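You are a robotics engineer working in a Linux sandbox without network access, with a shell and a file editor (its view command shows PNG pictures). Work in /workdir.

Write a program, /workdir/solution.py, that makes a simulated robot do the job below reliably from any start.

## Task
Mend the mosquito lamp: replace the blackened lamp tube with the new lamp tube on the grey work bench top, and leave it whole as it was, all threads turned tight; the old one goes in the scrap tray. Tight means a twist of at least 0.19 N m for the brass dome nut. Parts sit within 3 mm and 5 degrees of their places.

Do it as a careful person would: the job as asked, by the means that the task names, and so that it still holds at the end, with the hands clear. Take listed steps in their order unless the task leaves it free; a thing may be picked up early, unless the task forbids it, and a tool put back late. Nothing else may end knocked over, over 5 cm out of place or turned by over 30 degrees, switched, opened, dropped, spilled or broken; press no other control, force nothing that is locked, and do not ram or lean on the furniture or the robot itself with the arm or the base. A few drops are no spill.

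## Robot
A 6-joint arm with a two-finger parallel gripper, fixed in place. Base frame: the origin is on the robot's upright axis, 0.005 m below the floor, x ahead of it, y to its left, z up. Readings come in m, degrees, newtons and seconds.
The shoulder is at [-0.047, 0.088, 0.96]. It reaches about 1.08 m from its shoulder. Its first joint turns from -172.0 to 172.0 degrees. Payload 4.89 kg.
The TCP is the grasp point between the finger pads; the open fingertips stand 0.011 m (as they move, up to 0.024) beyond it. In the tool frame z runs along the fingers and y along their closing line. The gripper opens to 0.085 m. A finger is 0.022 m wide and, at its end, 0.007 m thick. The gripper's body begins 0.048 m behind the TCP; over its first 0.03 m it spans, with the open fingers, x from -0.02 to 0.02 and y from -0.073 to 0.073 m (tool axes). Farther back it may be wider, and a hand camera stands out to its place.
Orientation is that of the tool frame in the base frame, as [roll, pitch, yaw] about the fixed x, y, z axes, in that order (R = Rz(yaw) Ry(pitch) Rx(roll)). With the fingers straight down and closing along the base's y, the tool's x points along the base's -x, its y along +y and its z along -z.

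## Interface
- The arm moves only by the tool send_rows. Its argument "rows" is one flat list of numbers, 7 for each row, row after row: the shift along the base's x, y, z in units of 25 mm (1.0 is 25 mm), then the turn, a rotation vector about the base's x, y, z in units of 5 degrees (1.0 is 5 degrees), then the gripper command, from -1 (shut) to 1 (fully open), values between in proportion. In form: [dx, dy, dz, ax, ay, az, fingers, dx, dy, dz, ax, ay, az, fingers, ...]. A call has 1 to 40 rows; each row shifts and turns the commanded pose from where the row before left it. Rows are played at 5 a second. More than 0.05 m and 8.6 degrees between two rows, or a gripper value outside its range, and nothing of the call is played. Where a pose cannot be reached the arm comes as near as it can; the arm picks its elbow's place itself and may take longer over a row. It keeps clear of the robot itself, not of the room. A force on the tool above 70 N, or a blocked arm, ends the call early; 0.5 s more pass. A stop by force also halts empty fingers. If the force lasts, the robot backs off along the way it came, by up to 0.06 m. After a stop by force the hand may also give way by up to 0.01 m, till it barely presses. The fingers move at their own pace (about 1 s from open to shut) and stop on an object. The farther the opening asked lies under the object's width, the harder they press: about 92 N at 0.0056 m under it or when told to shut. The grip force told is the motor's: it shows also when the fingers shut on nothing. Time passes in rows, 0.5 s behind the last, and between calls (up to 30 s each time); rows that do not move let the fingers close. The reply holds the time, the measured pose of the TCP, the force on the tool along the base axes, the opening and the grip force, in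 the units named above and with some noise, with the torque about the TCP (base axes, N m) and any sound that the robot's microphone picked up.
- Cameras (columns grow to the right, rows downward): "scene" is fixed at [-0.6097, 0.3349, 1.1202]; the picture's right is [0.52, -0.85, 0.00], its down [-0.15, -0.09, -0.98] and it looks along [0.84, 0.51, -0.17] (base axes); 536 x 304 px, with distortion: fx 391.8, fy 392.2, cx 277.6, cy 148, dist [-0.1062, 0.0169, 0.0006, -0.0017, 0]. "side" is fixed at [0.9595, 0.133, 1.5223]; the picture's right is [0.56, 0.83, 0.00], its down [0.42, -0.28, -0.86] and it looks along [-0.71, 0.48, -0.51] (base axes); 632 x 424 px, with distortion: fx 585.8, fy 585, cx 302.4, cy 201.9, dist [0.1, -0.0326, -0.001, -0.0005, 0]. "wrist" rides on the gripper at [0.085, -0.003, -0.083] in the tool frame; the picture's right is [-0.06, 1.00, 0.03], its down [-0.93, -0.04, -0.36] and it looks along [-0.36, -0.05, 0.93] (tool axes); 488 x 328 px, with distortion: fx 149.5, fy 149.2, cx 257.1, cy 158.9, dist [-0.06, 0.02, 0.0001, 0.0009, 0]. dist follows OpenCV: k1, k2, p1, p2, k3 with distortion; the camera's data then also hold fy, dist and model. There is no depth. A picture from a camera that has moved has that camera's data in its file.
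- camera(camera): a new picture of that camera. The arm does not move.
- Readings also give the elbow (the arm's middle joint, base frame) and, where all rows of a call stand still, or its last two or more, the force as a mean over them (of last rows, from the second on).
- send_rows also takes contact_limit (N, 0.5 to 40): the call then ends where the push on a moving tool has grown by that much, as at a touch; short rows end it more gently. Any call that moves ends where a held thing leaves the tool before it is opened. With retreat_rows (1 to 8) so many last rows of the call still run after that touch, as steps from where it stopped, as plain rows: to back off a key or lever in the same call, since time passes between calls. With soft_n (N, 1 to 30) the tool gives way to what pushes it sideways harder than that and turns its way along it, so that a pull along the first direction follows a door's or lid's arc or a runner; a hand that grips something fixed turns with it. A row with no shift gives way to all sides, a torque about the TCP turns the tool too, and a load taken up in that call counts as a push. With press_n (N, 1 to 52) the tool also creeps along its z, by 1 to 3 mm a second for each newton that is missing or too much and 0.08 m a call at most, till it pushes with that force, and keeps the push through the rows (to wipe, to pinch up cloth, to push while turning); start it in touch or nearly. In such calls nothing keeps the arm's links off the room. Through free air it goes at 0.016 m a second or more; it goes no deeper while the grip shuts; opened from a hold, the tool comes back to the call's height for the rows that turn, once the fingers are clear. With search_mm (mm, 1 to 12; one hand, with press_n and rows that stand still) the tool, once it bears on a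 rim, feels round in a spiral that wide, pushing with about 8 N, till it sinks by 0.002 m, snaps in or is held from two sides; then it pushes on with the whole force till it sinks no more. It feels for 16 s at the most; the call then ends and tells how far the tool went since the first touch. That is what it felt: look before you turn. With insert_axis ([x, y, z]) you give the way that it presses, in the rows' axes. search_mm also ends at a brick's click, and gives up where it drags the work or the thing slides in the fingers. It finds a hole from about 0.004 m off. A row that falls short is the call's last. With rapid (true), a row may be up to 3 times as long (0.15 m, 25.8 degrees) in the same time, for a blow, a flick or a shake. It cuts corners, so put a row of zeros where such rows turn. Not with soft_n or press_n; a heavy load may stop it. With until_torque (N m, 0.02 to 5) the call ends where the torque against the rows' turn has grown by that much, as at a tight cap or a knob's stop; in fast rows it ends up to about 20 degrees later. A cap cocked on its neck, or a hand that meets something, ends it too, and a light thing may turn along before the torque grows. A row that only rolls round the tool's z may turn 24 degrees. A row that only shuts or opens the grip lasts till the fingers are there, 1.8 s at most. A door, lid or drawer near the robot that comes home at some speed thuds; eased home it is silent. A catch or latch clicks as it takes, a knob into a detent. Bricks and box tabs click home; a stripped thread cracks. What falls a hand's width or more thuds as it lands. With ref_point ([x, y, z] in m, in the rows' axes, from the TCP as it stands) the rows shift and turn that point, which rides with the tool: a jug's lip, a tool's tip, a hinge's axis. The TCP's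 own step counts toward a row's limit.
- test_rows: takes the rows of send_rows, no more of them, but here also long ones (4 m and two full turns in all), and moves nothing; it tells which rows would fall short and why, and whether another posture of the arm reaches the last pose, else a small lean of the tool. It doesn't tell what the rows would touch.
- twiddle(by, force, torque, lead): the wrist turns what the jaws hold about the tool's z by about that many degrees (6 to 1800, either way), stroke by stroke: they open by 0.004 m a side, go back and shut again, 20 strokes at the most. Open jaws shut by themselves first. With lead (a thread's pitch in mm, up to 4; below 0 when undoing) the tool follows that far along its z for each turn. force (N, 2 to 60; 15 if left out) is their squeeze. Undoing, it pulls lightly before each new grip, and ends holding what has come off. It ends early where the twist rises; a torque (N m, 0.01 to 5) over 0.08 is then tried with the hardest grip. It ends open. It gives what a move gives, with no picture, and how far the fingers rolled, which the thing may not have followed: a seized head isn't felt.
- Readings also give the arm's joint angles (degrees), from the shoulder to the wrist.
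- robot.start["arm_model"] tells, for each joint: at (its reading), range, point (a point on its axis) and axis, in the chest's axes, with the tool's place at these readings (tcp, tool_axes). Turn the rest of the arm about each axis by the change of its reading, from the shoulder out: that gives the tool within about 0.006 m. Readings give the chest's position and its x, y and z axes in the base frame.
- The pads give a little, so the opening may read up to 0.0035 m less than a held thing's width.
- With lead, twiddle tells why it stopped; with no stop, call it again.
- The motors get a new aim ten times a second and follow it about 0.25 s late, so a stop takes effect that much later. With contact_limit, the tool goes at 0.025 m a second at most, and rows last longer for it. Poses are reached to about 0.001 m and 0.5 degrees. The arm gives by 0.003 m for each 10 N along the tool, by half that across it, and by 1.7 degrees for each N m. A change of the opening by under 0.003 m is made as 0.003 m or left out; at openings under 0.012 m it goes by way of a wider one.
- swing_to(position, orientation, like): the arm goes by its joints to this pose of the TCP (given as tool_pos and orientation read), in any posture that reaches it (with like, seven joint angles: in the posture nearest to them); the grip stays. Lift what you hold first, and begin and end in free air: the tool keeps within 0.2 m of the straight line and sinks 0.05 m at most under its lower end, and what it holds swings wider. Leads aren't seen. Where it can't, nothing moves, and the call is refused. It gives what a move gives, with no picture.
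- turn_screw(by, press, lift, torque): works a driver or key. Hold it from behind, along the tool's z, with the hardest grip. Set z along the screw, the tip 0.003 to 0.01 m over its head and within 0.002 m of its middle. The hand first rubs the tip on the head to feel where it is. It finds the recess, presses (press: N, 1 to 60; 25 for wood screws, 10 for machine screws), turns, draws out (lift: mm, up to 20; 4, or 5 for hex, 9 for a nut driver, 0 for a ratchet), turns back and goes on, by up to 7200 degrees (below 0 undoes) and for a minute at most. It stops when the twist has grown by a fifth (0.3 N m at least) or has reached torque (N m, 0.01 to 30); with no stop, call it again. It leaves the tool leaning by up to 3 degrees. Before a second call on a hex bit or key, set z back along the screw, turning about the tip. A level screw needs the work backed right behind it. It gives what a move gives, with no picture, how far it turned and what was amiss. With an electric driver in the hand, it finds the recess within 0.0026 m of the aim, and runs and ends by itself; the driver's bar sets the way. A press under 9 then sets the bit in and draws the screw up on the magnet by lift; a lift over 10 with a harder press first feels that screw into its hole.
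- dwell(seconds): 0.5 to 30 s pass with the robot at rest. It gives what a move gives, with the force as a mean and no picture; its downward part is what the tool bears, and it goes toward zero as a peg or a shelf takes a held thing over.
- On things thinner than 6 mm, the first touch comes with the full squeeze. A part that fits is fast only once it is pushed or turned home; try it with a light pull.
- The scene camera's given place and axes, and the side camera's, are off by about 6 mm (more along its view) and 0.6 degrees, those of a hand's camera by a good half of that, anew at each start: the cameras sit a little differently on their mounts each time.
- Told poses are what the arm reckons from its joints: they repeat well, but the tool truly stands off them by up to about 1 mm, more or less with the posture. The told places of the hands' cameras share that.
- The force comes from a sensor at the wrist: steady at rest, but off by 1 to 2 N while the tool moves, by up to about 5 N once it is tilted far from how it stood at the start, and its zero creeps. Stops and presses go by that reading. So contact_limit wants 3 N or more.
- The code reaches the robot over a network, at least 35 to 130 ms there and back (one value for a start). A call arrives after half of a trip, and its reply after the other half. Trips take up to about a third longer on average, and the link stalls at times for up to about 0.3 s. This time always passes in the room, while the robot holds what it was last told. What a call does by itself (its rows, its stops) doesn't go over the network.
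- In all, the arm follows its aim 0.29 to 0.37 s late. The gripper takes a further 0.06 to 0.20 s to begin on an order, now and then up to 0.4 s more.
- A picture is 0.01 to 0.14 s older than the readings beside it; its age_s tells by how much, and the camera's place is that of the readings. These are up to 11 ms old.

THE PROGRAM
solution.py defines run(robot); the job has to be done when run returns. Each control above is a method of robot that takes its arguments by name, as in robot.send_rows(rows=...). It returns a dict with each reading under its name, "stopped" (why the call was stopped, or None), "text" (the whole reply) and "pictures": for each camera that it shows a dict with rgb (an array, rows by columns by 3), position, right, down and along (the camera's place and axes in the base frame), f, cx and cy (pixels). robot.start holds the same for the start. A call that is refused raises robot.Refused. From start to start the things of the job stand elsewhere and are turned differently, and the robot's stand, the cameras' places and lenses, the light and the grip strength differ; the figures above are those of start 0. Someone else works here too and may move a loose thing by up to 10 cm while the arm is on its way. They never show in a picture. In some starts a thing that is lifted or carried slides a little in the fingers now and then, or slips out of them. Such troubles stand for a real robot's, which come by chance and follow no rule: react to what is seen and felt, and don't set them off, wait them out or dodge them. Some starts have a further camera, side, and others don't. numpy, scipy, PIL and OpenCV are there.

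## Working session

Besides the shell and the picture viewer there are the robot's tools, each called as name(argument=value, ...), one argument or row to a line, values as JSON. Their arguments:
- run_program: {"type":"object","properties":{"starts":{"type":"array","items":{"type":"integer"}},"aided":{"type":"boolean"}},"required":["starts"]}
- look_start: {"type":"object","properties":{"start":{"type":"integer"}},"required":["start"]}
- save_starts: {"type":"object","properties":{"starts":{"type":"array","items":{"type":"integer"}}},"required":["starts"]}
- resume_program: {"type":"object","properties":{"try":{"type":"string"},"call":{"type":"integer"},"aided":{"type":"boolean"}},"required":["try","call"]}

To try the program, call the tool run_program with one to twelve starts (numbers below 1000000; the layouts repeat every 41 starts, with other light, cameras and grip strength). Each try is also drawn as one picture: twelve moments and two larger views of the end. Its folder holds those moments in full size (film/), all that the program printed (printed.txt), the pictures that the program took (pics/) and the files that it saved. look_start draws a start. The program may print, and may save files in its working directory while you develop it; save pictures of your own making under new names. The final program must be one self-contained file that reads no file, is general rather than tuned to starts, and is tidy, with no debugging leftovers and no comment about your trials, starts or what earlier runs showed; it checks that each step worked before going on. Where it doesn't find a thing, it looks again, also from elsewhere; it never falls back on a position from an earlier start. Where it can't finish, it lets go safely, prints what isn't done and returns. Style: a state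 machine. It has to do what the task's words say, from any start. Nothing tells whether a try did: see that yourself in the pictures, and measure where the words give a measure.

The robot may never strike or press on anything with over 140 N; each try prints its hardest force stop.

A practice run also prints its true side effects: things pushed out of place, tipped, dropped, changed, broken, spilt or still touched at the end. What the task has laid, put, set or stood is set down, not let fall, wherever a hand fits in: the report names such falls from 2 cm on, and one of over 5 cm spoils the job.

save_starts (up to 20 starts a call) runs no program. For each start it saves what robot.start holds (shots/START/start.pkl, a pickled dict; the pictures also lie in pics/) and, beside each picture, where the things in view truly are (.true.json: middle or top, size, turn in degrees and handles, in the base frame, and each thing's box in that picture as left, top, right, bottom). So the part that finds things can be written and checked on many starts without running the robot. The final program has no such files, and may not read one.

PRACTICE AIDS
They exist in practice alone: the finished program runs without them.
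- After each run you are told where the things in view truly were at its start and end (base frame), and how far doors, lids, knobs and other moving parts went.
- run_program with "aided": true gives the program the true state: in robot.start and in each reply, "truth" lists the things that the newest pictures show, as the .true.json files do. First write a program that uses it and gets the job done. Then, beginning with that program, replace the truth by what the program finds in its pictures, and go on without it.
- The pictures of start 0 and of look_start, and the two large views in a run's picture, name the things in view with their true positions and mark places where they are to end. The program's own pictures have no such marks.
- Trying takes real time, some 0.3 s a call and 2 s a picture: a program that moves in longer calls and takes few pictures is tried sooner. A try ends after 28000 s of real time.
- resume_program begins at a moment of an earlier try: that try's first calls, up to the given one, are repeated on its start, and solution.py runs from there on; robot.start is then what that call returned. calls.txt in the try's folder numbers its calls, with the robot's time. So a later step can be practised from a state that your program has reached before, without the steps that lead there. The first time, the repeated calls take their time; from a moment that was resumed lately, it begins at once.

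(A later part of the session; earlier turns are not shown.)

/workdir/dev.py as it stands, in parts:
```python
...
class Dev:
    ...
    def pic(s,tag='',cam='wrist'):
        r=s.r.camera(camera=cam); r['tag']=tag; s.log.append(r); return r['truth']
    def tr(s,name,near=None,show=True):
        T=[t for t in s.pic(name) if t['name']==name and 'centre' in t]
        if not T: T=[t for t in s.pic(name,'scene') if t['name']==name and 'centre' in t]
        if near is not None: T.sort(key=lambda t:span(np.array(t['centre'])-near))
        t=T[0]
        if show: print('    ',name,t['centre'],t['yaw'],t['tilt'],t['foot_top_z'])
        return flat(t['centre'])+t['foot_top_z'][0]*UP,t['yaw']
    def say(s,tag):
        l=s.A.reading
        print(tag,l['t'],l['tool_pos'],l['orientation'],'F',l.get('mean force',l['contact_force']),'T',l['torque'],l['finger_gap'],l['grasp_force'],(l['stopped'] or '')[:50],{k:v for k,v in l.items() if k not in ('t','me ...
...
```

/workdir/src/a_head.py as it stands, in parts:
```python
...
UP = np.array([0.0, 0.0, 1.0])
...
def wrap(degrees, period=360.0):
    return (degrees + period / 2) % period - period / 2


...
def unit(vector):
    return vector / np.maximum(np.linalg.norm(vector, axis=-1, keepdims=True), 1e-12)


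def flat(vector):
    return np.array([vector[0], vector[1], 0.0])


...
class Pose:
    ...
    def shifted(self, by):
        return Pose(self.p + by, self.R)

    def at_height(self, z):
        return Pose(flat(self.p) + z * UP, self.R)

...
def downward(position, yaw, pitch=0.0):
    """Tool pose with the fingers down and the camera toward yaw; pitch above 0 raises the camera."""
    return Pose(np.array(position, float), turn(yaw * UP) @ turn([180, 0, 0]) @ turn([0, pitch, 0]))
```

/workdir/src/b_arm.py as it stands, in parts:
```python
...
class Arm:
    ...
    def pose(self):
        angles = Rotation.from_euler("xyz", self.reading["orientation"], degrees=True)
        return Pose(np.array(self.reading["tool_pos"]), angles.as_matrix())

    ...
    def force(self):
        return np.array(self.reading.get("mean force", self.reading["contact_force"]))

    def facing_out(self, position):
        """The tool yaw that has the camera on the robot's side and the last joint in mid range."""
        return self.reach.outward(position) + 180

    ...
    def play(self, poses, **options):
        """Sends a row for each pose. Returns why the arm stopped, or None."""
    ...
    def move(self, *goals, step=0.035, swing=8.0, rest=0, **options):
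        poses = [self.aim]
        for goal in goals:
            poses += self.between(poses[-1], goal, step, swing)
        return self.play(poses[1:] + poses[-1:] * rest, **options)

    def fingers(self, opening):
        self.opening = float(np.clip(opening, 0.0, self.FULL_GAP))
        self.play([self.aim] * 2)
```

View /workdir/v/a.png

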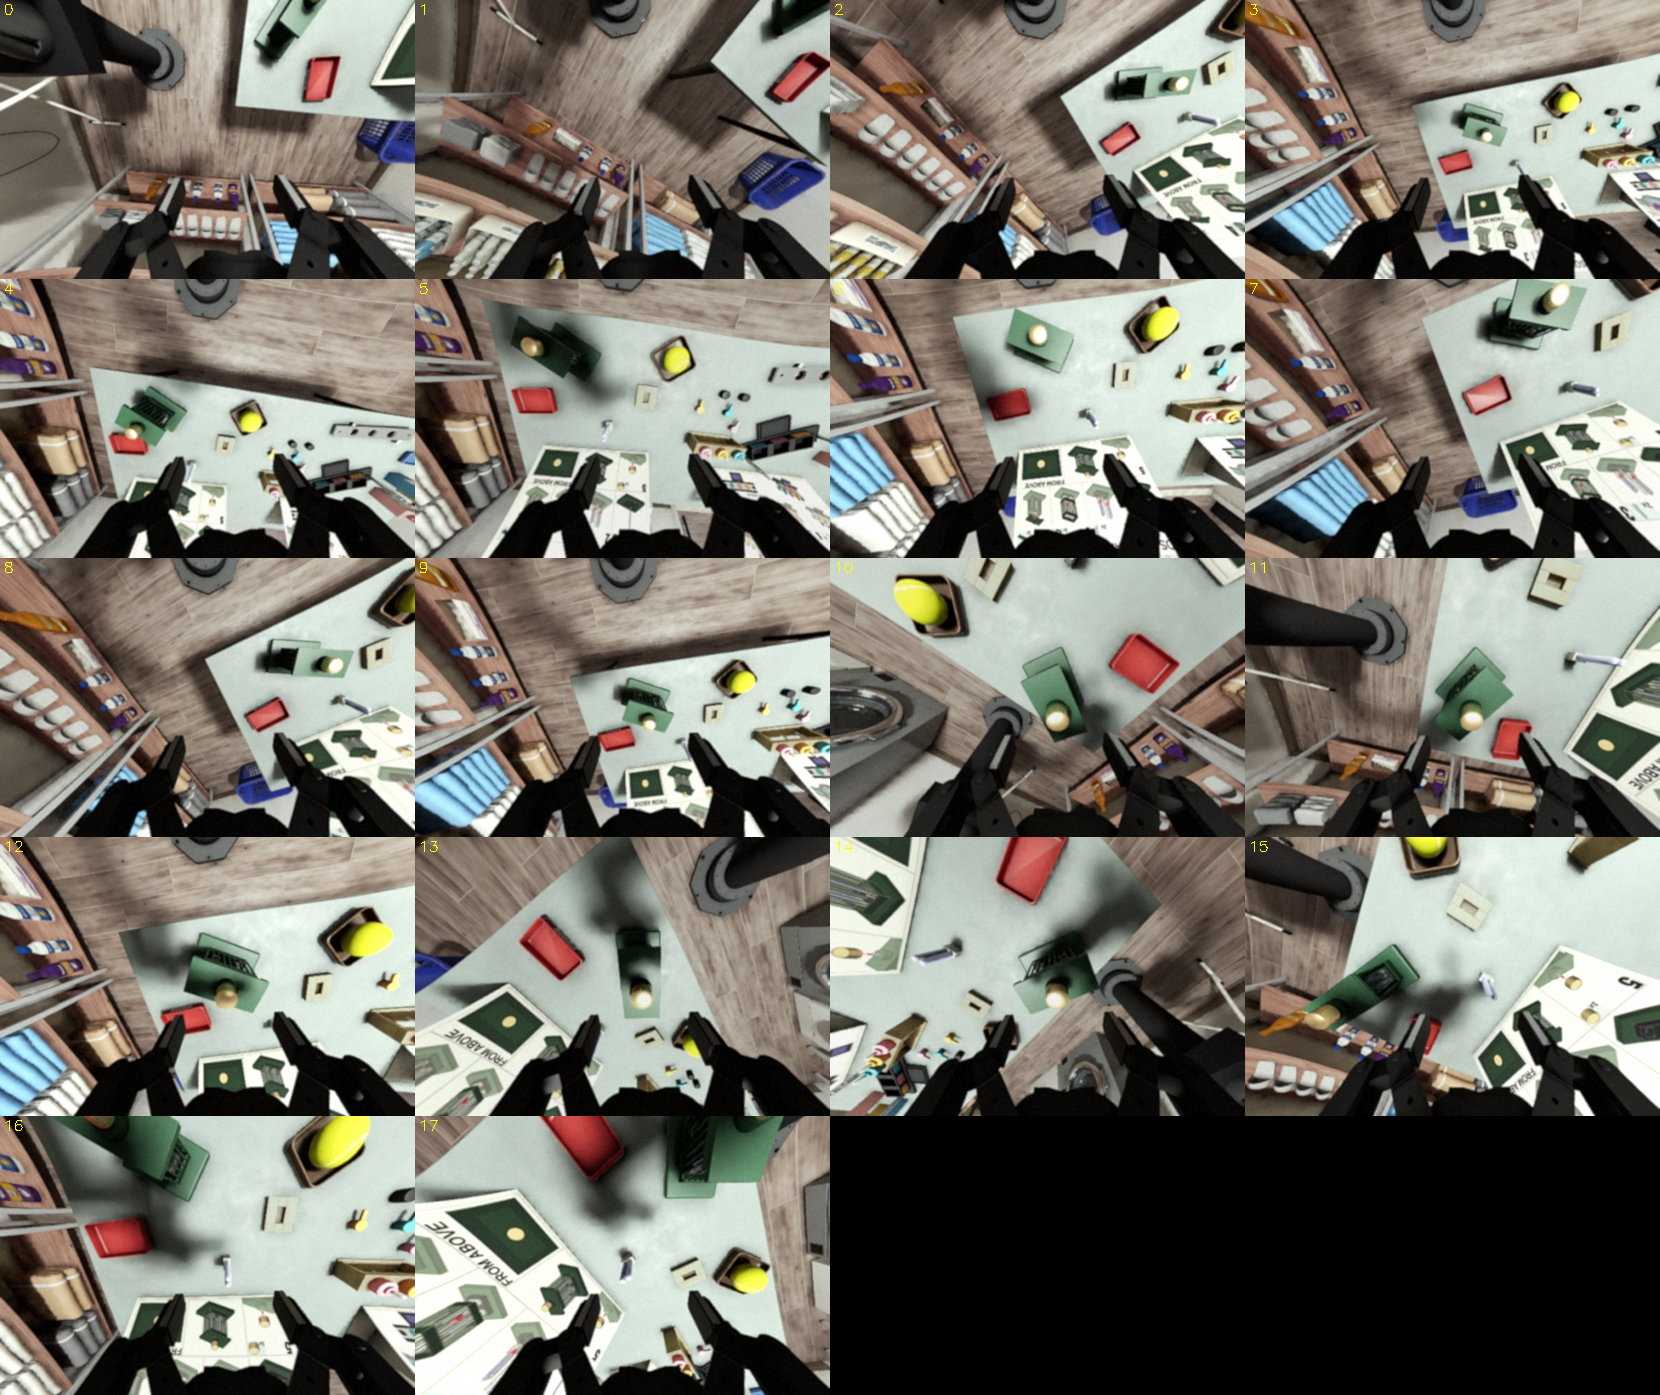

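View /workdir/start0/pics/000_side.png

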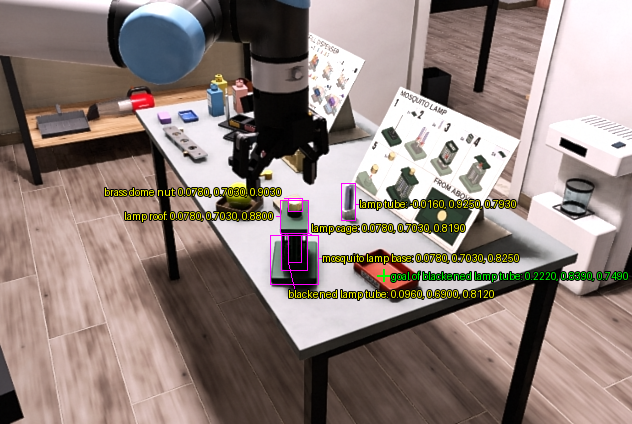

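```bash
cd /workdir && cat > e9.py <<'EOF'
def run(robot):
    D=Dev(robot); A=D.A
    T=[t for t in robot.start['truth'] if t['name']=='mosquito lamp base'][0]
    c=flat(T['centre'])+T['foot_top_z'][0]*UP; s=T['size'][2]/0.1593
    y0=A.facing_out(c)
    A.move(A.aim.at_height(c[2]+0.3),downward(c+0.25*UP,y0))
    q,_=D.tr('brass dome nut'); D.tr('lamp roof')
    A.fingers(0.045); A.move(downward(q+0.028*UP,y0)); A.fingers(0.0267*s-0.003); D.say('grip')
    A.fingers(0); D.say('hard')
    out=[]
    for k in range(12):
        A.move(downward(A.aim.p,A.aim.yaw+1)); out.append((round(A.pose.yaw-y0,1)%360,A.reading['torque'][2]))
    print('undo',out)
    A.move(downward(A.aim.p,A.aim.yaw+60))
    D.tr('brass dome nut');D.tr('lamp roof');D.tr('mosquito lamp base')
    A.fingers(0.0267*s-0.004)
    st=A.move(downward(A.aim.p,A.aim.yaw-200),swing=4,until_torque=0.08); D.say('until'); print(A.reading['text'][:300])
    D.tr('brass dome nut');D.tr('lamp roof')
    A.fingers(0)
    out=[]
    for k in range(30):
        A.move(downward(A.aim.p,A.aim.yaw-1)); out.append((round(wrap(A.pose.yaw-y0),1),A.reading['torque'][2],A.force[2]))
        if abs(A.reading['torque'][2])>0.6: break
    print('tight',[tuple(map(float,o)) for o in out])
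    D.tr('brass dome nut');D.tr('lamp roof');D.tr('mosquito lamp base')
    A.fingers(0.06); A.move(A.aim.shifted(0.1*UP))
EOF
cat src/a_head.py src/b_arm.py dev.py e9.py > solution.py
```

```text
(no output)
```

run_program(
  starts=[2,4,7,9],
  aided=true,
)

```text
start 2: the program ran to its end; ended at 68 s after 63 calls; force stops 0; side effects: none; picture: runs/010_start2/film.png
truly, at the start (base frame, m): mosquito lamp base middle [0.129, 0.628, 0.819], turned -8.0 degrees; lamp tube middle [0.188, 0.722, 0.788], turned -169.0 degrees; lamp tube middle [0.107, 0.631, 0.807], turned -8.0 degrees; lamp cage middle [0.129, 0.628, 0.814], turned -8.0 degrees; lamp roof middle [0.129, 0.628, 0.874], turned -8.0 degrees; brass dome nut middle [0.129, 0.628, 0.896], turned -8.0 degrees; blackened lamp tube middle [0.151, 0.625, 0.807], turned -8.0 degrees; scrap tray top [0.28, 0.775, 0.744], turned -21.0 degrees; tennis ball middle [-0.218, 0.695, 0.777], turned -60.0 degrees; brown lost property dish middle [-0.218, 0.695, 0.753], turned -60.0 degrees
truly, at the end (base frame, m): mosquito lamp base middle [0.129, 0.628, 0.819], turned -8.0 degrees; lamp tube middle [0.188, 0.722, 0.788], turned -169.0 degrees; lamp tube middle [0.107, 0.631, 0.807], turned -8.0 degrees; lamp cage middle [0.129, 0.628, 0.814], turned -8.0 degrees; lamp roof middle [0.129, 0.628, 0.874], turned -8.0 degrees; brass dome nut middle [0.129, 0.628, 0.896], turned -13.0 degrees; blackened lamp tube middle [0.151, 0.625, 0.807], turned -8.0 degrees; scrap tray top [0.28, 0.775, 0.744], turned -21.0 degrees; scrap tray middle [0.28, 0.775, 0.753], turned -21.0 degrees; tennis ball middle [-0.218, 0.695, 0.777], turned -60.0 degrees; brown lost property dish middle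 [-0.218, 0.695, 0.753], turned -60.0 degrees; lamp leaflet middle [0.057, 1.031, 0.878], turned -15.0 degrees
     brass dome nut [0.129, 0.628, 0.896] -8.0 0 [0.886, 0.906]
     lamp roof [0.129, 0.628, 0.874] -8.0 0 [0.862, 0.886]
grip 8.7 [0.1284, 0.6282, 0.9136] [179.9, 0.3, -108.5] F [-2.02, 1.41, -0.34] T [0.01, 0.0, -0.02] 0.0268 17.0  
hard 10.1 [0.1283, 0.6282, 0.9136] [179.9, 0.3, -108.5] F [-2.21, 2.08, -0.37] T [0.01, -0.18, 0.01] 0.0268 43.0  
undo [(np.float64(0.5), -0.26), (np.float64(1.5), -0.22), (np.float64(2.5), -0.2), (np.float64(3.3000000000000114), -0.19), (np.float64(4.600000000000023), -0.16), (np.float64(5.399999999999977), -0.14), (np.float64(6.699999999999989), -0.15), (np.float64(7.600000000000023), -0.11), (np.float64(8.600000000000023), -0.11), (np.float64(9.699999999999989), -0.1), (np.float64(10.699999999999989), -0.03), (np.float64(11.600000000000023), -0.1)]
     brass dome nut [0.129, 0.628, 0.896] 64.0 0 [0.886, 0.906]
     lamp roof [0.129, 0.628, 0.874] -8.0 0 [0.862, 0.886]
     mosquito lamp base [0.129, 0.628, 0.819] -8.0 0 [0.741, 0.898]
until 32.3 [0.1284, 0.628, 0.9133] [179.7, -0.2, -104.0] F [-0.8, -0.2, -0.4] T [0.04, 0.04, -0.06] 0.0268 17.9 stopped in row 18: the torque grew by the amount a 
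t: 32.3
tool_pos: [0.1284, 0.628, 0.9133]
orientation: [179.7, -0.2, -104.0]
contact_force: [-0.8, -0.2, -0.4]
torque: [0.04, 0.04, -0.06]
finger_gap: 0.0268
grasp_force: 17.9
joint angles: [71.4, 24.4, 0.0, 94.7, 119.0, 89.7, -4.6]
elbow: [0.1089, 0.1691, 1.3469]
joints allow a turn about the tool'
     brass dome nut [0.129, 0.628, 0.896] 6.0 0 [0.886, 0.906]
     lamp roof [0.129, 0.628, 0.874] -8.0 0 [0.862, 0.886]
tight [(3.8, 0.08, -0.6), (2.9, 0.09, -0.8), (1.8, 0.06, -0.8), (0.8, 0.08, -0.8), (-0.1, 0.11, -0.6), (-1.0, 0.11, -0.5), (-2.1, 0.13, -0.7), (-2.9, 0.14, -0.5), (-4.0, 0.13, -0.5), (-4.9, 0.17, -0.1), (-6.1, 0.17, 0.0), (-7.0, 0.12, -0.1), (-8.0, 0.23, -0.3), (-8.8, 0.25, -0.7), (-9.9, 0.26, -0.7), (-11.1, 0.28, -0.3), (-11.8, 0.3, -0.4), (-13.0, 0.31, -0.4), (-13.7, 0.32, -0.5), (-14.7, 0.31, -0.4), (-15.7, 0.34, -0.4), (-16.7, 0.35, -0.4), (-17.6, 0.35, -0.7), (-18.5, 0.37, -0.5), (-19.6, 0.4, -0.4), (-20.5, 0.38, -0.2), (-21.5, 0.42, -0.5), (-22.6, 0.41, -0.1), (-23.5, 0.37, -0.1), (-24.5, 0.45, -0.3)]
     brass dome nut [0.129, 0.628, 0.896] -13.0 0 [0.886, 0.906]
     lamp roof [0.129, 0.628, 0.874] -8.0 0 [0.862, 0.886]
     mosquito lamp base [0.129, 0.628, 0.819] -8.0 0 [0.741, 0.898]

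start 4: the program ran to its end; ended at 68 s after 64 calls; force stops 0; side effects: none; picture: runs/010_start4/film.png
truly, at the start (base frame, m): mosquito lamp base middle [0.284, 0.589, 0.815], turned -16.0 degrees; lamp tube middle [0.483, 0.686, 0.783], turned -137.0 degrees; lamp tube middle [0.262, 0.595, 0.802], turned -16.0 degrees; lamp cage middle [0.284, 0.589, 0.809], turned -16.0 degrees; lamp roof middle [0.284, 0.589, 0.871], turned -16.0 degrees; brass dome nut middle [0.284, 0.589, 0.893], turned -131.0 degrees; blackened lamp tube middle [0.306, 0.582, 0.802], turned -16.0 degrees; scrap tray top [0.317, 0.745, 0.738], turned -117.0 degrees; thumb nut middle [-0.122, 0.742, 0.744], turned -72.0 degrees; tennis ball middle [0.061, 0.768, 0.771], turned 22.0 degrees; brown lost property dish middle [0.061, 0.768, 0.747], turned 22.0 degrees
truly, at the end (base frame, m): mosquito lamp base middle [0.284, 0.589, 0.815], turned -16.0 degrees; lamp tube middle [0.483, 0.686, 0.783], turned -137.0 degrees; lamp tube middle [0.262, 0.595, 0.802], turned -16.0 degrees; lamp cage middle [0.284, 0.589, 0.809], turned -16.0 degrees; lamp roof middle [0.284, 0.589, 0.871], turned -16.0 degrees; brass dome nut middle [0.284, 0.589, 0.893], turned 70.0 degrees; blackened lamp tube middle [0.306, 0.583, 0.802], turned -16.0 degrees; scrap tray top [0.317, 0.745, 0.738], turned -117.0 degrees; scrap tray middle [0.317, 0.745, 0.749], turned -117.0 degrees; tennis ball middle [0.061, 0.768, 0.771], turned 22.0 degrees; brown lost property dish middle [0.061, 0.768, 0.747], turned 22.0 degrees; lamp leaflet middle [0.437, 0.936, 0.875], turned -34.0 degrees; yellow pump head middle [0.063, 0.873, 0.745], turned -35.0 degrees
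     brass dome nut [0.284, 0.589, 0.893] -131.0 0 [0.883, 0.904]
     lamp roof [0.284, 0.589, 0.871] -16.0 0 [0.859, 0.883]
grip 8.7 [0.2847, 0.5892, 0.9117] [179.9, 0.2, -123.1] F [0.1, -0.4, 0.6] T [0.07, 0.03, 0.0] 0.0272 24.6  
hard 10.2 [0.2847, 0.5892, 0.9118] [179.9, 0.2, -123.1] F [0.05, -0.38, 0.66] T [0.09, 0.0, 0.01] 0.0272 83.9  
undo [(np.float64(1.0), 0.0), (np.float64(2.0), -0.02), (np.float64(3.0), -0.02), (np.float64(4.0), -0.01), (np.float64(5.0), -0.02), (np.float64(6.0), -0.01), (np.float64(6.899999999999977), -0.02), (np.float64(7.899999999999977), 0.01), (np.float64(8.899999999999977), -0.02), (np.float64(9.899999999999977), -0.01), (np.float64(10.800000000000011), 0.01), (np.float64(11.800000000000011), -0.01)]
     brass dome nut [0.284, 0.589, 0.894] -59.0 0 [0.883, 0.904]
     lamp roof [0.284, 0.589, 0.871] -16.0 0 [0.859, 0.883]
     mosquito lamp base [0.284, 0.589, 0.815] -16.0 0 [0.734, 0.895]
until 36.3 [0.2846, 0.5883, 0.9114] [-179.9, 0.0, 109.1] F [0.5, -3.8, 1.3] T [0.05, 0.04, 0.03] 0.0272 38.1  
t: 36.3
tool_pos: [0.2846, 0.5883, 0.9114]
orientation: [-179.9, 0.0, 109.1]
contact_force: [0.5, -3.8, 1.3]
torque: [0.05, 0.04, 0.03]
finger_gap: 0.0272
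grasp_force: 38.1
joint angles: [56.8, 24.3, 0.0, 95.3, 119.5, 89.9, 127.7]
elbow: [0.1499, 0.1499, 1.347]
joints allow a turn about the tool's z
     brass dome nut [0.284, 0.589, 0.893] 101.0 0 [0.883, 0.903]
     lamp roof [0.284, 0.589, 0.871] -16.0 0 [0.859, 0.883]
tight [(-129.1, 0.03, 0.9), (-129.8, 0.03, 1.0), (-130.9, 0.03, 0.3), (-132.2, 0.03, 1.0), (-132.8, 0.03, 1.0), (-133.9, 0.03, 0.6), (-135.2, 0.03, 0.5), (-135.8, 0.04, 1.0), (-136.9, 0.03, 0.5), (-138.1, 0.02, 0.6), (-138.8, 0.02, 0.7), (-139.8, 0.03, 0.7), (-141.1, 0.03, 0.5), (-142.1, 0.03, 0.8), (-142.8, 0.02, 0.4), (-144.1, 0.02, 0.7), (-145.1, 0.02, 0.5), (-145.8, 0.02, 0.5), (-146.8, 0.02, 0.6), (-148.1, 0.02, 0.6), (-148.9, 0.03, 0.1), (-150.1, 0.02, 0.3), (-150.7, 0.03, 0.5), (-151.8, 0.03, 0.1), (-153.1, 0.02, 0.6), (-154.1, 0.02, 0.3), (-154.8, 0.03, 0.5), (-156.0, 0.03, 1.2), (-157.1, 0.02, 0.8), (-157.7, 0.02, 0.8)]
     brass dome nut [0.284, 0.589, 0.893] 70.0 0 [0.883, 0.903]
     lamp roof [0.284, 0.589, 0.871] -16.0 0 [0.859, 0.883]
     mosquito lamp base [0.284, 0.589, 0.815] -16.0 0 [0.734, 0.895]

start 7: the program ran to its end; ended at 77 s after 64 calls; force stops 0; side effects: none; picture: runs/010_start7/film.png
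truly, at the start (base frame, m): mosquito lamp base middle [0.205, 0.613, 0.826], turned 12.0 degrees; lamp tube middle [0.058, 0.835, 0.794], turned -34.0 degrees; lamp tube middle [0.183, 0.608, 0.814], turned 12.0 degrees; lamp cage middle [0.205, 0.613, 0.821], turned 12.0 degrees; lamp roof middle [0.205, 0.613, 0.882], turned 12.0 degrees; brass dome nut middle [0.205, 0.613, 0.904], turned 148.0 degrees; blackened lamp tube middle [0.227, 0.617, 0.814], turned 12.0 degrees; scrap tray top [0.257, 0.788, 0.75], turned 139.0 degrees; tennis ball middle [-0.08, 0.705, 0.783], turned -7.0 degrees; brown lost property dish middle [-0.08, 0.705, 0.758], turned -7.0 degrees; thumb nut middle [-0.276, 0.697, 0.757], turned -20.0 degrees; pink pump middle [-0.164, 0.9, 0.81], turned -8.0 degrees; teal pump head middle [-0.262, 0.786, 0.757], turned -27.0 degrees; thumb nut middle [-0.324, 0.726, 0.757], turned 16.0 degrees; yellow pump middle [-0.218, 0.908, 0.81], turned -8.0 degrees; yellow pump head middle [-0.206, 0.835, 0.757], turned 44.0 degrees
truly, at the end (base frame, m): mosquito lamp base middle [0.205, 0.613, 0.826], turned -18.0 degrees; lamp tube middle [0.058, 0.835, 0.794], turned -34.0 degrees; lamp tube middle [0.184, 0.62, 0.814], turned -18.0 degrees; lamp cage middle [0.205, 0.613, 0.821], turned -18.0 degrees; lamp roof middle [0.205, 0.613, 0.882], turned -18.0 degrees; brass dome nut middle [0.205, 0.613, 0.904], turned -11.0 degrees; blackened lamp tube middle [0.227, 0.607, 0.814], turned -18.0 degrees; scrap tray top [0.257, 0.788, 0.75], turned 139.0 degrees; scrap tray middle [0.257, 0.788, 0.761], turned 139.0 degrees; tennis ball middle [-0.08, 0.705, 0.783], turned -7.0 degrees; brown lost property dish middle [-0.08, 0.705, 0.758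], turned -7.0 degrees
     brass dome nut [0.205, 0.613, 0.904] 148.0 0 [0.894, 0.914]
     lamp roof [0.205, 0.613, 0.882] 12.0 0 [0.87, 0.893]
grip 8.7 [0.205, 0.6128, 0.9217] [179.9, 0.0, -115.4] F [-0.69, -0.36, 1.1] T [0.11, -0.06, 0.03] 0.0274 15.9  
hard 10.1 [0.205, 0.6128, 0.9217] [179.9, 0.0, -115.3] F [-0.43, -0.54, 1.06] T [0.06, -0.03, 0.02] 0.0274 50.2  
undo [(np.float64(1.0), -0.01), (np.float64(2.0), -0.02), (np.float64(3.0), -0.01), (np.float64(4.0), -0.01), (np.float64(5.0), 0.0), (np.float64(6.0), 0.0), (np.float64(7.0), -0.01), (np.float64(8.0), -0.01), (np.float64(9.0), -0.01), (np.float64(10.0), -0.01), (np.float64(11.0), 0.0), (np.float64(11.899999999999977), -0.01)]
     brass dome nut [0.205, 0.613, 0.904] -141.0 0 [0.894, 0.914]
     lamp roof [0.205, 0.613, 0.882] 12.0 0 [0.87, 0.893]
     mosquito lamp base [0.205, 0.613, 0.826] 12.0 0 [0.746, 0.906]
until 39.2 [0.2049, 0.6127, 0.9213] [179.9, 0.1, 116.6] F [0.0, 0.3, 0.2] T [0.04, 0.04, -0.01] 0.0274 23.0  
t: 39.2
tool_pos: [0.2049, 0.6127, 0.9213]
orientation: [179.9, 0.1, 116.6]
contact_force: [0.0, 0.3, 0.2]
torque: [0.04, 0.04, -0.01]
finger_gap: 0.0274
grasp_force: 23.0
joint angles: [64.5, 23.6, 0.0, 94.7, 118.3, 90.1, 127.8]
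elbow: [0.1271, 0.157, 1.3488]
joints allow a turn about the tool's z 
     brass dome nut [0.205, 0.613, 0.904] 20.0 0 [0.893, 0.914]
     lamp roof [0.205, 0.613, 0.882] 12.0 0 [0.87, 0.893]
tight [(-128.8, 0.01, -4.3), (-129.8, 0.0, -3.9), (-130.8, 0.0, -0.8), (-131.9, -0.03, -2.2), (-132.9, 0.0, -0.6), (-133.9, -0.01, -1.7), (-134.8, 0.08, -2.2), (-135.8, 0.03, -1.6), (-136.9, 0.01, -1.2), (-137.7, 0.06, -1.9), (-138.8, 0.03, -1.6), (-139.8, 0.02, -2.0), (-140.8, -0.02, -2.6), (-141.8, -0.02, -2.6), (-142.8, 0.02, -2.5), (-143.8, 0.01, -2.4), (-144.8, 0.05, -2.7), (-145.8, 0.01, -1.4), (-146.8, 0.0, -1.5), (-147.9, -0.02, -1.9), (-148.8, 0.0, -1.5), (-149.9, 0.0, -2.1), (-150.8, -0.02, -2.5), (-151.8, -0.01, -1.6), (-152.9, -0.02, -3.7), (-153.9, 0.02, -2.9), (-154.9, 0.01, -2.2), (-155.9, 0.03, -3.6), (-156.9, -0.05, -1.8), (-157.9, 0.05, -0.9)]
     brass dome nut [0.205, 0.613, 0.904] -11.0 0 [0.893, 0.914]
     lamp roof [0.205, 0.613, 0.882] -18.0 0 [0.87, 0.893]
     mosquito lamp base [0.205, 0.613, 0.826] -18.0 0 [0.746, 0.906]

start 9: the program ran to its end; ended at 66 s after 63 calls; force stops 0; side effects: none; picture: runs/010_start9/film.png
truly, at the start (base frame, m): mosquito lamp base middle [0.107, 0.641, 0.813], turned -16.0 degrees; lamp tube middle [-0.061, 0.845, 0.783], turned -162.0 degrees; lamp tube middle [0.087, 0.647, 0.802], turned -16.0 degrees; lamp cage middle [0.107, 0.641, 0.808], turned -16.0 degrees; lamp roof middle [0.107, 0.641, 0.866], turned -16.0 degrees; brass dome nut middle [0.107, 0.641, 0.887], turned -16.0 degrees; blackened lamp tube middle [0.128, 0.635, 0.802], turned -16.0 degrees; scrap tray top [0.103, 0.775, 0.741], turned -9.0 degrees
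truly, at the end (base frame, m): mosquito lamp base middle [0.107, 0.641, 0.813], turned -16.0 degrees; lamp tube middle [-0.061, 0.845, 0.783], turned -162.0 degrees; lamp tube middle [0.086, 0.647, 0.802], turned -16.0 degrees; lamp cage middle [0.107, 0.641, 0.808], turned -16.0 degrees; lamp roof middle [0.107, 0.641, 0.866], turned -16.0 degrees; brass dome nut middle [0.107, 0.641, 0.887], turned -22.0 degrees; blackened lamp tube middle [0.128, 0.635, 0.802], turned -16.0 degrees; scrap tray top [0.103, 0.775, 0.741], turned -9.0 degrees; scrap tray middle [0.103, 0.775, 0.75], turned -9.0 degrees; tennis ball middle [-0.21, 0.62, 0.773], turned -16.0 degrees; brown lost property dish middle [-0.21, 0.62, 0.749], turned -16.0 degrees; lamp leaflet middle [0.111, 1.018, 0.872], turned 4.0 degrees; yellow pump head middle [-0.204, 0.754, 0.747], turned -15.0 degrees
     brass dome nut [0.107, 0.641, 0.887] -16.0 0 [0.878, 0.897]
     lamp roof [0.107, 0.641, 0.866] -16.0 0 [0.855, 0.878]
grip 9.5 [0.1076, 0.6399, 0.9057] [-180.0, -0.2, -106.1] F [1.51, -1.71, -0.12] T [-0.01, 0.01, 0.0] 0.0264 16.5  
hard 10.9 [0.1075, 0.6399, 0.9057] [-179.9, -0.2, -106.1] F [2.06, -2.45, -0.1] T [0.01, -0.2, 0.0] 0.0264 40.5  
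undo [(np.float64(0.6000000000000227), -0.22), (np.float64(1.6000000000000227), -0.2), (np.float64(2.3000000000000114), -0.19), (np.float64(3.6999999999999886), -0.14), (np.float64(4.399999999999977), -0.11), (np.float64(5.699999999999989), -0.15), (np.float64(6.600000000000023), -0.12), (np.float64(7.5), -0.1), (np.float64(8.899999999999977), -0.07), (np.float64(9.699999999999989), -0.07), (np.float64(10.600000000000023), -0.09), (np.float64(11.699999999999989), -0.06)]
     brass dome nut [0.107, 0.641, 0.888] 33.0 0 [0.878, 0.897]
     lamp roof [0.107, 0.641, 0.866] -16.0 0 [0.855, 0.878]
     mosquito lamp base [0.107, 0.641, 0.813] -16.0 0 [0.737, 0.89]
until 30.6 [0.1078, 0.6406, 0.9055] [-179.7, -0.1, -72.5] F [0.5, -0.2, 0.4] T [0.02, -0.1, -0.07] 0.0259 22.3 stopped in row 11: the torque grew by the amount a 
t: 30.6
tool_pos: [0.1078, 0.6406, 0.9055]
orientation: [-179.7, -0.1, -72.5]
contact_force: [0.5, -0.2, 0.4]
torque: [0.02, -0.1, -0.07]
finger_gap: 0.0259
grasp_force: 22.3
joint angles: [73.8, 26.2, 0.0, 93.5, 119.8, 90.3, -33.7]
elbow: [0.1059, 0.182, 1.3409]
joints allow a turn about the tool's
     brass dome nut [0.107, 0.641, 0.887] -5.0 0 [0.878, 0.897]
     lamp roof [0.107, 0.641, 0.866] -16.0 0 [0.855, 0.878]
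tight [(33.1, 0.1, 1.0), (32.2, 0.11, 0.0), (31.2, 0.13, 1.1), (30.2, 0.1, 0.0), (29.2, 0.07, -0.2), (28.3, 0.15, 0.3), (27.4, 0.17, 0.6), (26.4, 0.2, -0.5), (25.1, 0.22, 0.1), (24.4, 0.24, 0.3), (23.2, 0.24, 0.0), (22.3, 0.27, 0.7), (21.4, 0.28, 0.0), (20.5, 0.31, 0.3), (19.4, 0.29, 0.0), (18.4, 0.36, -0.2), (17.4, 0.38, -0.2), (16.4, 0.38, 0.2), (15.5, 0.39, 0.1), (14.6, 0.36, 0.0), (13.6, 0.37, -0.3), (12.7, 0.37, -0.5), (11.6, 0.36, -0.1), (10.6, 0.35, 0.1), (9.7, 0.37, -0.3), (8.8, 0.39, 0.0), (7.7, 0.39, 0.3), (6.7, 0.38, 0.1), (5.7, 0.41, -0.2), (4.7, 0.41, 0.1)]
     brass dome nut [0.107, 0.641, 0.887] -22.0 0 [0.878, 0.897]
     lamp roof [0.107, 0.641, 0.866] -16.0 0 [0.855, 0.878]
     mosquito lamp base [0.107, 0.641, 0.813] -16.0 0 [0.737, 0.89]
```

```bash
cd /workdir && cat runs/010_start7/calls.txt | cut -c1-260 | sed -n 1,45p; grep -rn "12\.[0-9]*\]" runs/00[2-8]_start0/printed.txt | head
```

```text
1 3.0 s send_rows
2 3.1 s camera
3 3.2 s camera
4 5.0 s send_rows
5 6.4 s send_rows
6 8.7 s send_rows
7 10.1 s send_rows
8 11.2 s send_rows
9 12.2 s send_rows
10 13.2 s send_rows
11 14.2 s send_rows
12 15.2 s send_rows
13 16.2 s send_rows
14 17.4 s send_rows
15 18.4 s send_rows
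16 19.4 s send_rows
17 20.4 s send_rows
18 21.4 s send_rows
19 22.4 s send_rows
20 24.8 s send_rows
21 24.9 s camera
22 25.1 s camera
23 25.2 s camera
24 26.4 s send_rows
25 35.2 s send_rows
26 39.2 s send_rows
27 39.3 s camera
28 39.4 s camera
29 40.9 s send_rows
30 42.8 s send_rows
31 43.8 s send_rows
32 44.8 s send_rows
33 45.8 s send_rows
34 46.8 s send_rows
35 47.8 s send_rows
36 48.8 s send_rows
37 49.8 s send_rows
38 50.9 s send_rows
39 51.9 s send_rows
40 52.9 s send_rows
41 53.9 s send_rows
42 55.0 s send_rows
43 56.0 s send_rows
44 57.0 s send_rows
45 58.0 s send_rows
runs/003_start0/printed.txt:12:move t 13.1 [0.078, 0.7031, 0.9156] [180.0, -0.1, 112.1] F [-2.5, -2.7, 24.2] T [-0.07, 0.15, -0.04] gap 0.0267 92.0 j6 145.4 stop None [] {}
runs/003_start0/printed.txt:72:move t 103.8 [0.0786, 0.7032, 0.9363] [179.9, 0.0, 55.1] F [-0.2, -0.2, -12.3] T [0.07, -0.02, -0.03] gap 0.0267 22.1 j6 -157.6 stop None [] {}
```

View /workdir/runs/010_start7/film.png

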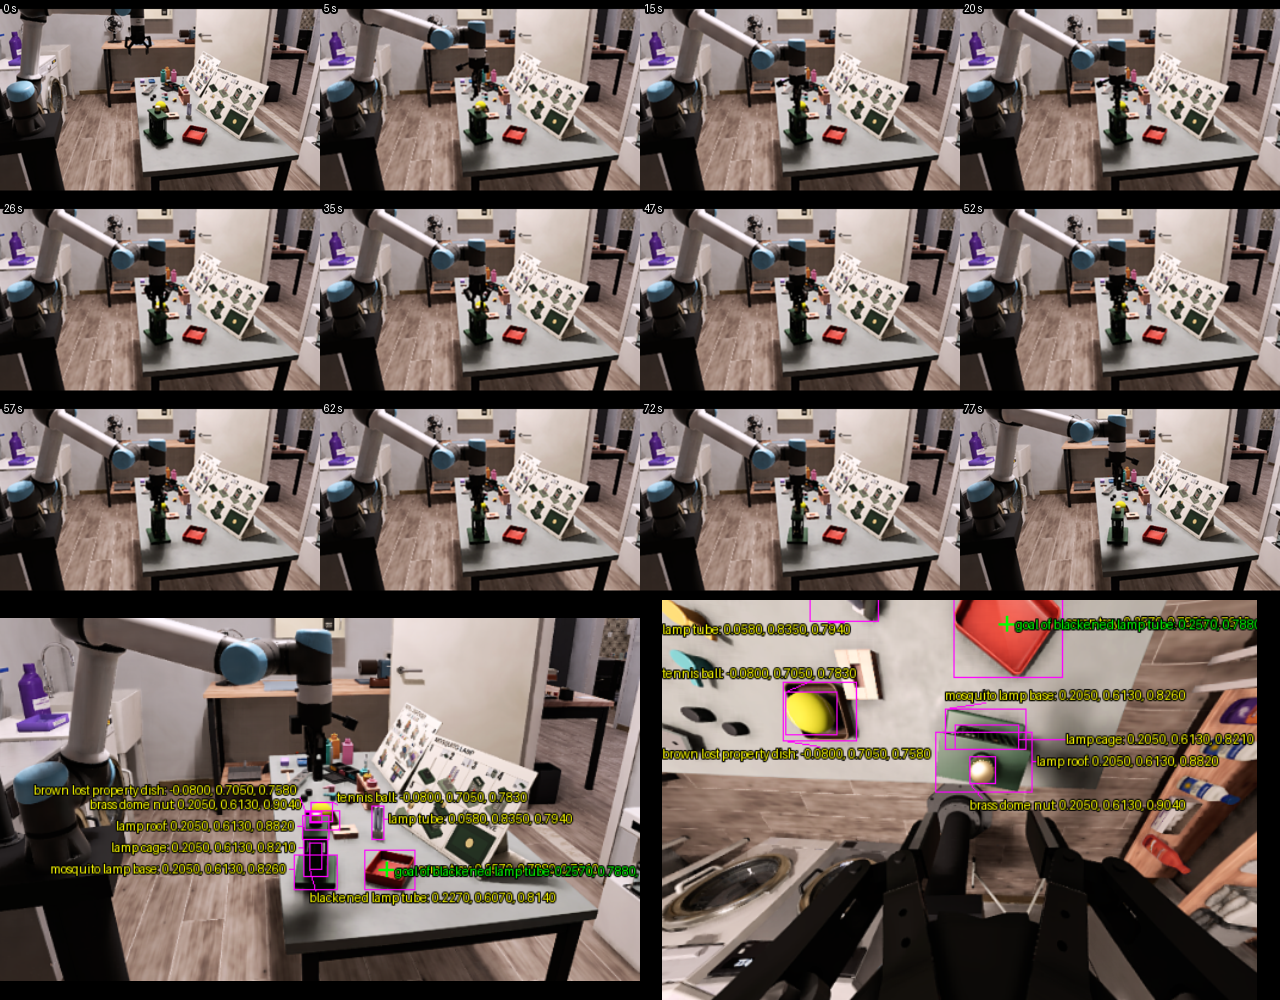

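```bash
cd /workdir && cat > e10.py <<'EOF'
def run(robot):
    D=Dev(robot); A=D.A
    T=[t for t in robot.start['truth'] if t['name']=='mosquito lamp base'][0]
    c=flat(T['centre'])+T['foot_top_z'][0]*UP; s=T['size'][2]/0.1593
    y0=A.facing_out(c)
    A.move(A.aim.at_height(c[2]+0.3),downward(c+0.25*UP,y0-135))
    c=c+np.array([0.001,-0.001,0])
    def st(tag):
        T={t['name']:t for t in D.pic()}
        print(tag,[ (T[n]['yaw'],) for n in ('mosquito lamp base','lamp cage','lamp roof','brass dome nut') if n in T],T['brass dome nut']['centre'],A.reading['t'])
    def centre():
        nonlocal c
        y=unit(flat(A.pose.R[:,1])); d=(A.pose.p-c)@y; c=c+y*d; return round(d*1e3,1)
    st('0')
    w=0.0267*s; h=0.147*s+0.004+0.0236
    A.fingers(0.04); log=[]
    for k in range(12):
        z=h+min(0.006,k*0.00075)
        A.move(downward(c+z*UP,A.aim.yaw)); A.move(downward(c+z*UP,y0-135),swing=23)
        if k==0:
            A.fingers(w-0.003); centre(); A.fingers(0.04); A.move(downward(c+z*UP,y0-45)); A.fingers(w-0.003); centre(); A.fingers(0.04); A.move(downward(c+z*UP,y0-135))
            A.fingers(0); A.play([A.aim]*3,press_n=15); A.move(downward(A.aim.p,y0-105),press_n=15); A.play([A.aim]*3,press_n=3)
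        A.fingers(w-0.003); a=centre(); z0=A.pose.p[2]
        A.move(downward(A.aim.p,y0+135),swing=23,press_n=3); b=centre(); z1=A.pose.p[2]; f=A.force
        A.move(A.aim.at_height(A.pose.p[2]+0.002),rest=2)
        log.append((a,b,round((z1-z0)*1e3,1),*f,A.force[2],A.squeeze))
        if A.force[2]>-1.2 and k>3: break
        A.move(A.aim.shifted(-0.002*UP)); A.fingers(0.04)
    for l in log: print(*l)
    A.move(A.aim.shifted(0.015*UP),step=0.003,contact_limit=4); st('off'); D.say('off')
    A.move(downward(flat(c)+A.aim.p[2]*UP,y0+135))
    A.move(A.aim.shifted(-0.02*UP),step=0.001,contact_limit=3); print('on',A.pose.p[2]-z1)
    for k in range(12):
        z0=A.pose.p[2]
        s_=A.move(downward(A.aim.p,y0-135),swing=12,press_n=5,until_torque=0.1); b=centre()
        print(k,b,round((A.pose.p[2]-z0)*1e3,1),*A.force,A.reading['torque'][2],bool(s_))
        if s_: break
        A.fingers(0.04); A.move(downward(c+h*UP,A.aim.yaw)); A.move(downward(c+h*UP,y0+135),swing=23); A.fingers(w-0.003); centre()
    st('snug')
    A.fingers(0.04); A.move(downward(c+h*UP,A.aim.yaw)); A.move(downward(c+h*UP,y0+30),swing=23); A.fingers(0); A.play([A.aim]*3,press_n=15)
    out=[]
    for k in range(20):
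        A.move(downward(A.aim.p,A.aim.yaw-2)); out.append(A.reading['torque'][2])
        if abs(A.reading['torque'][2])>0.32: break
    print(out,A.force,A.squeeze); st('tight')
    A.fingers(0.06); A.move(A.aim.shifted(0.1*UP))
EOF
cat src/a_head.py src/b_arm.py dev.py e10.py > solution.py
```

```text
(no output)
```

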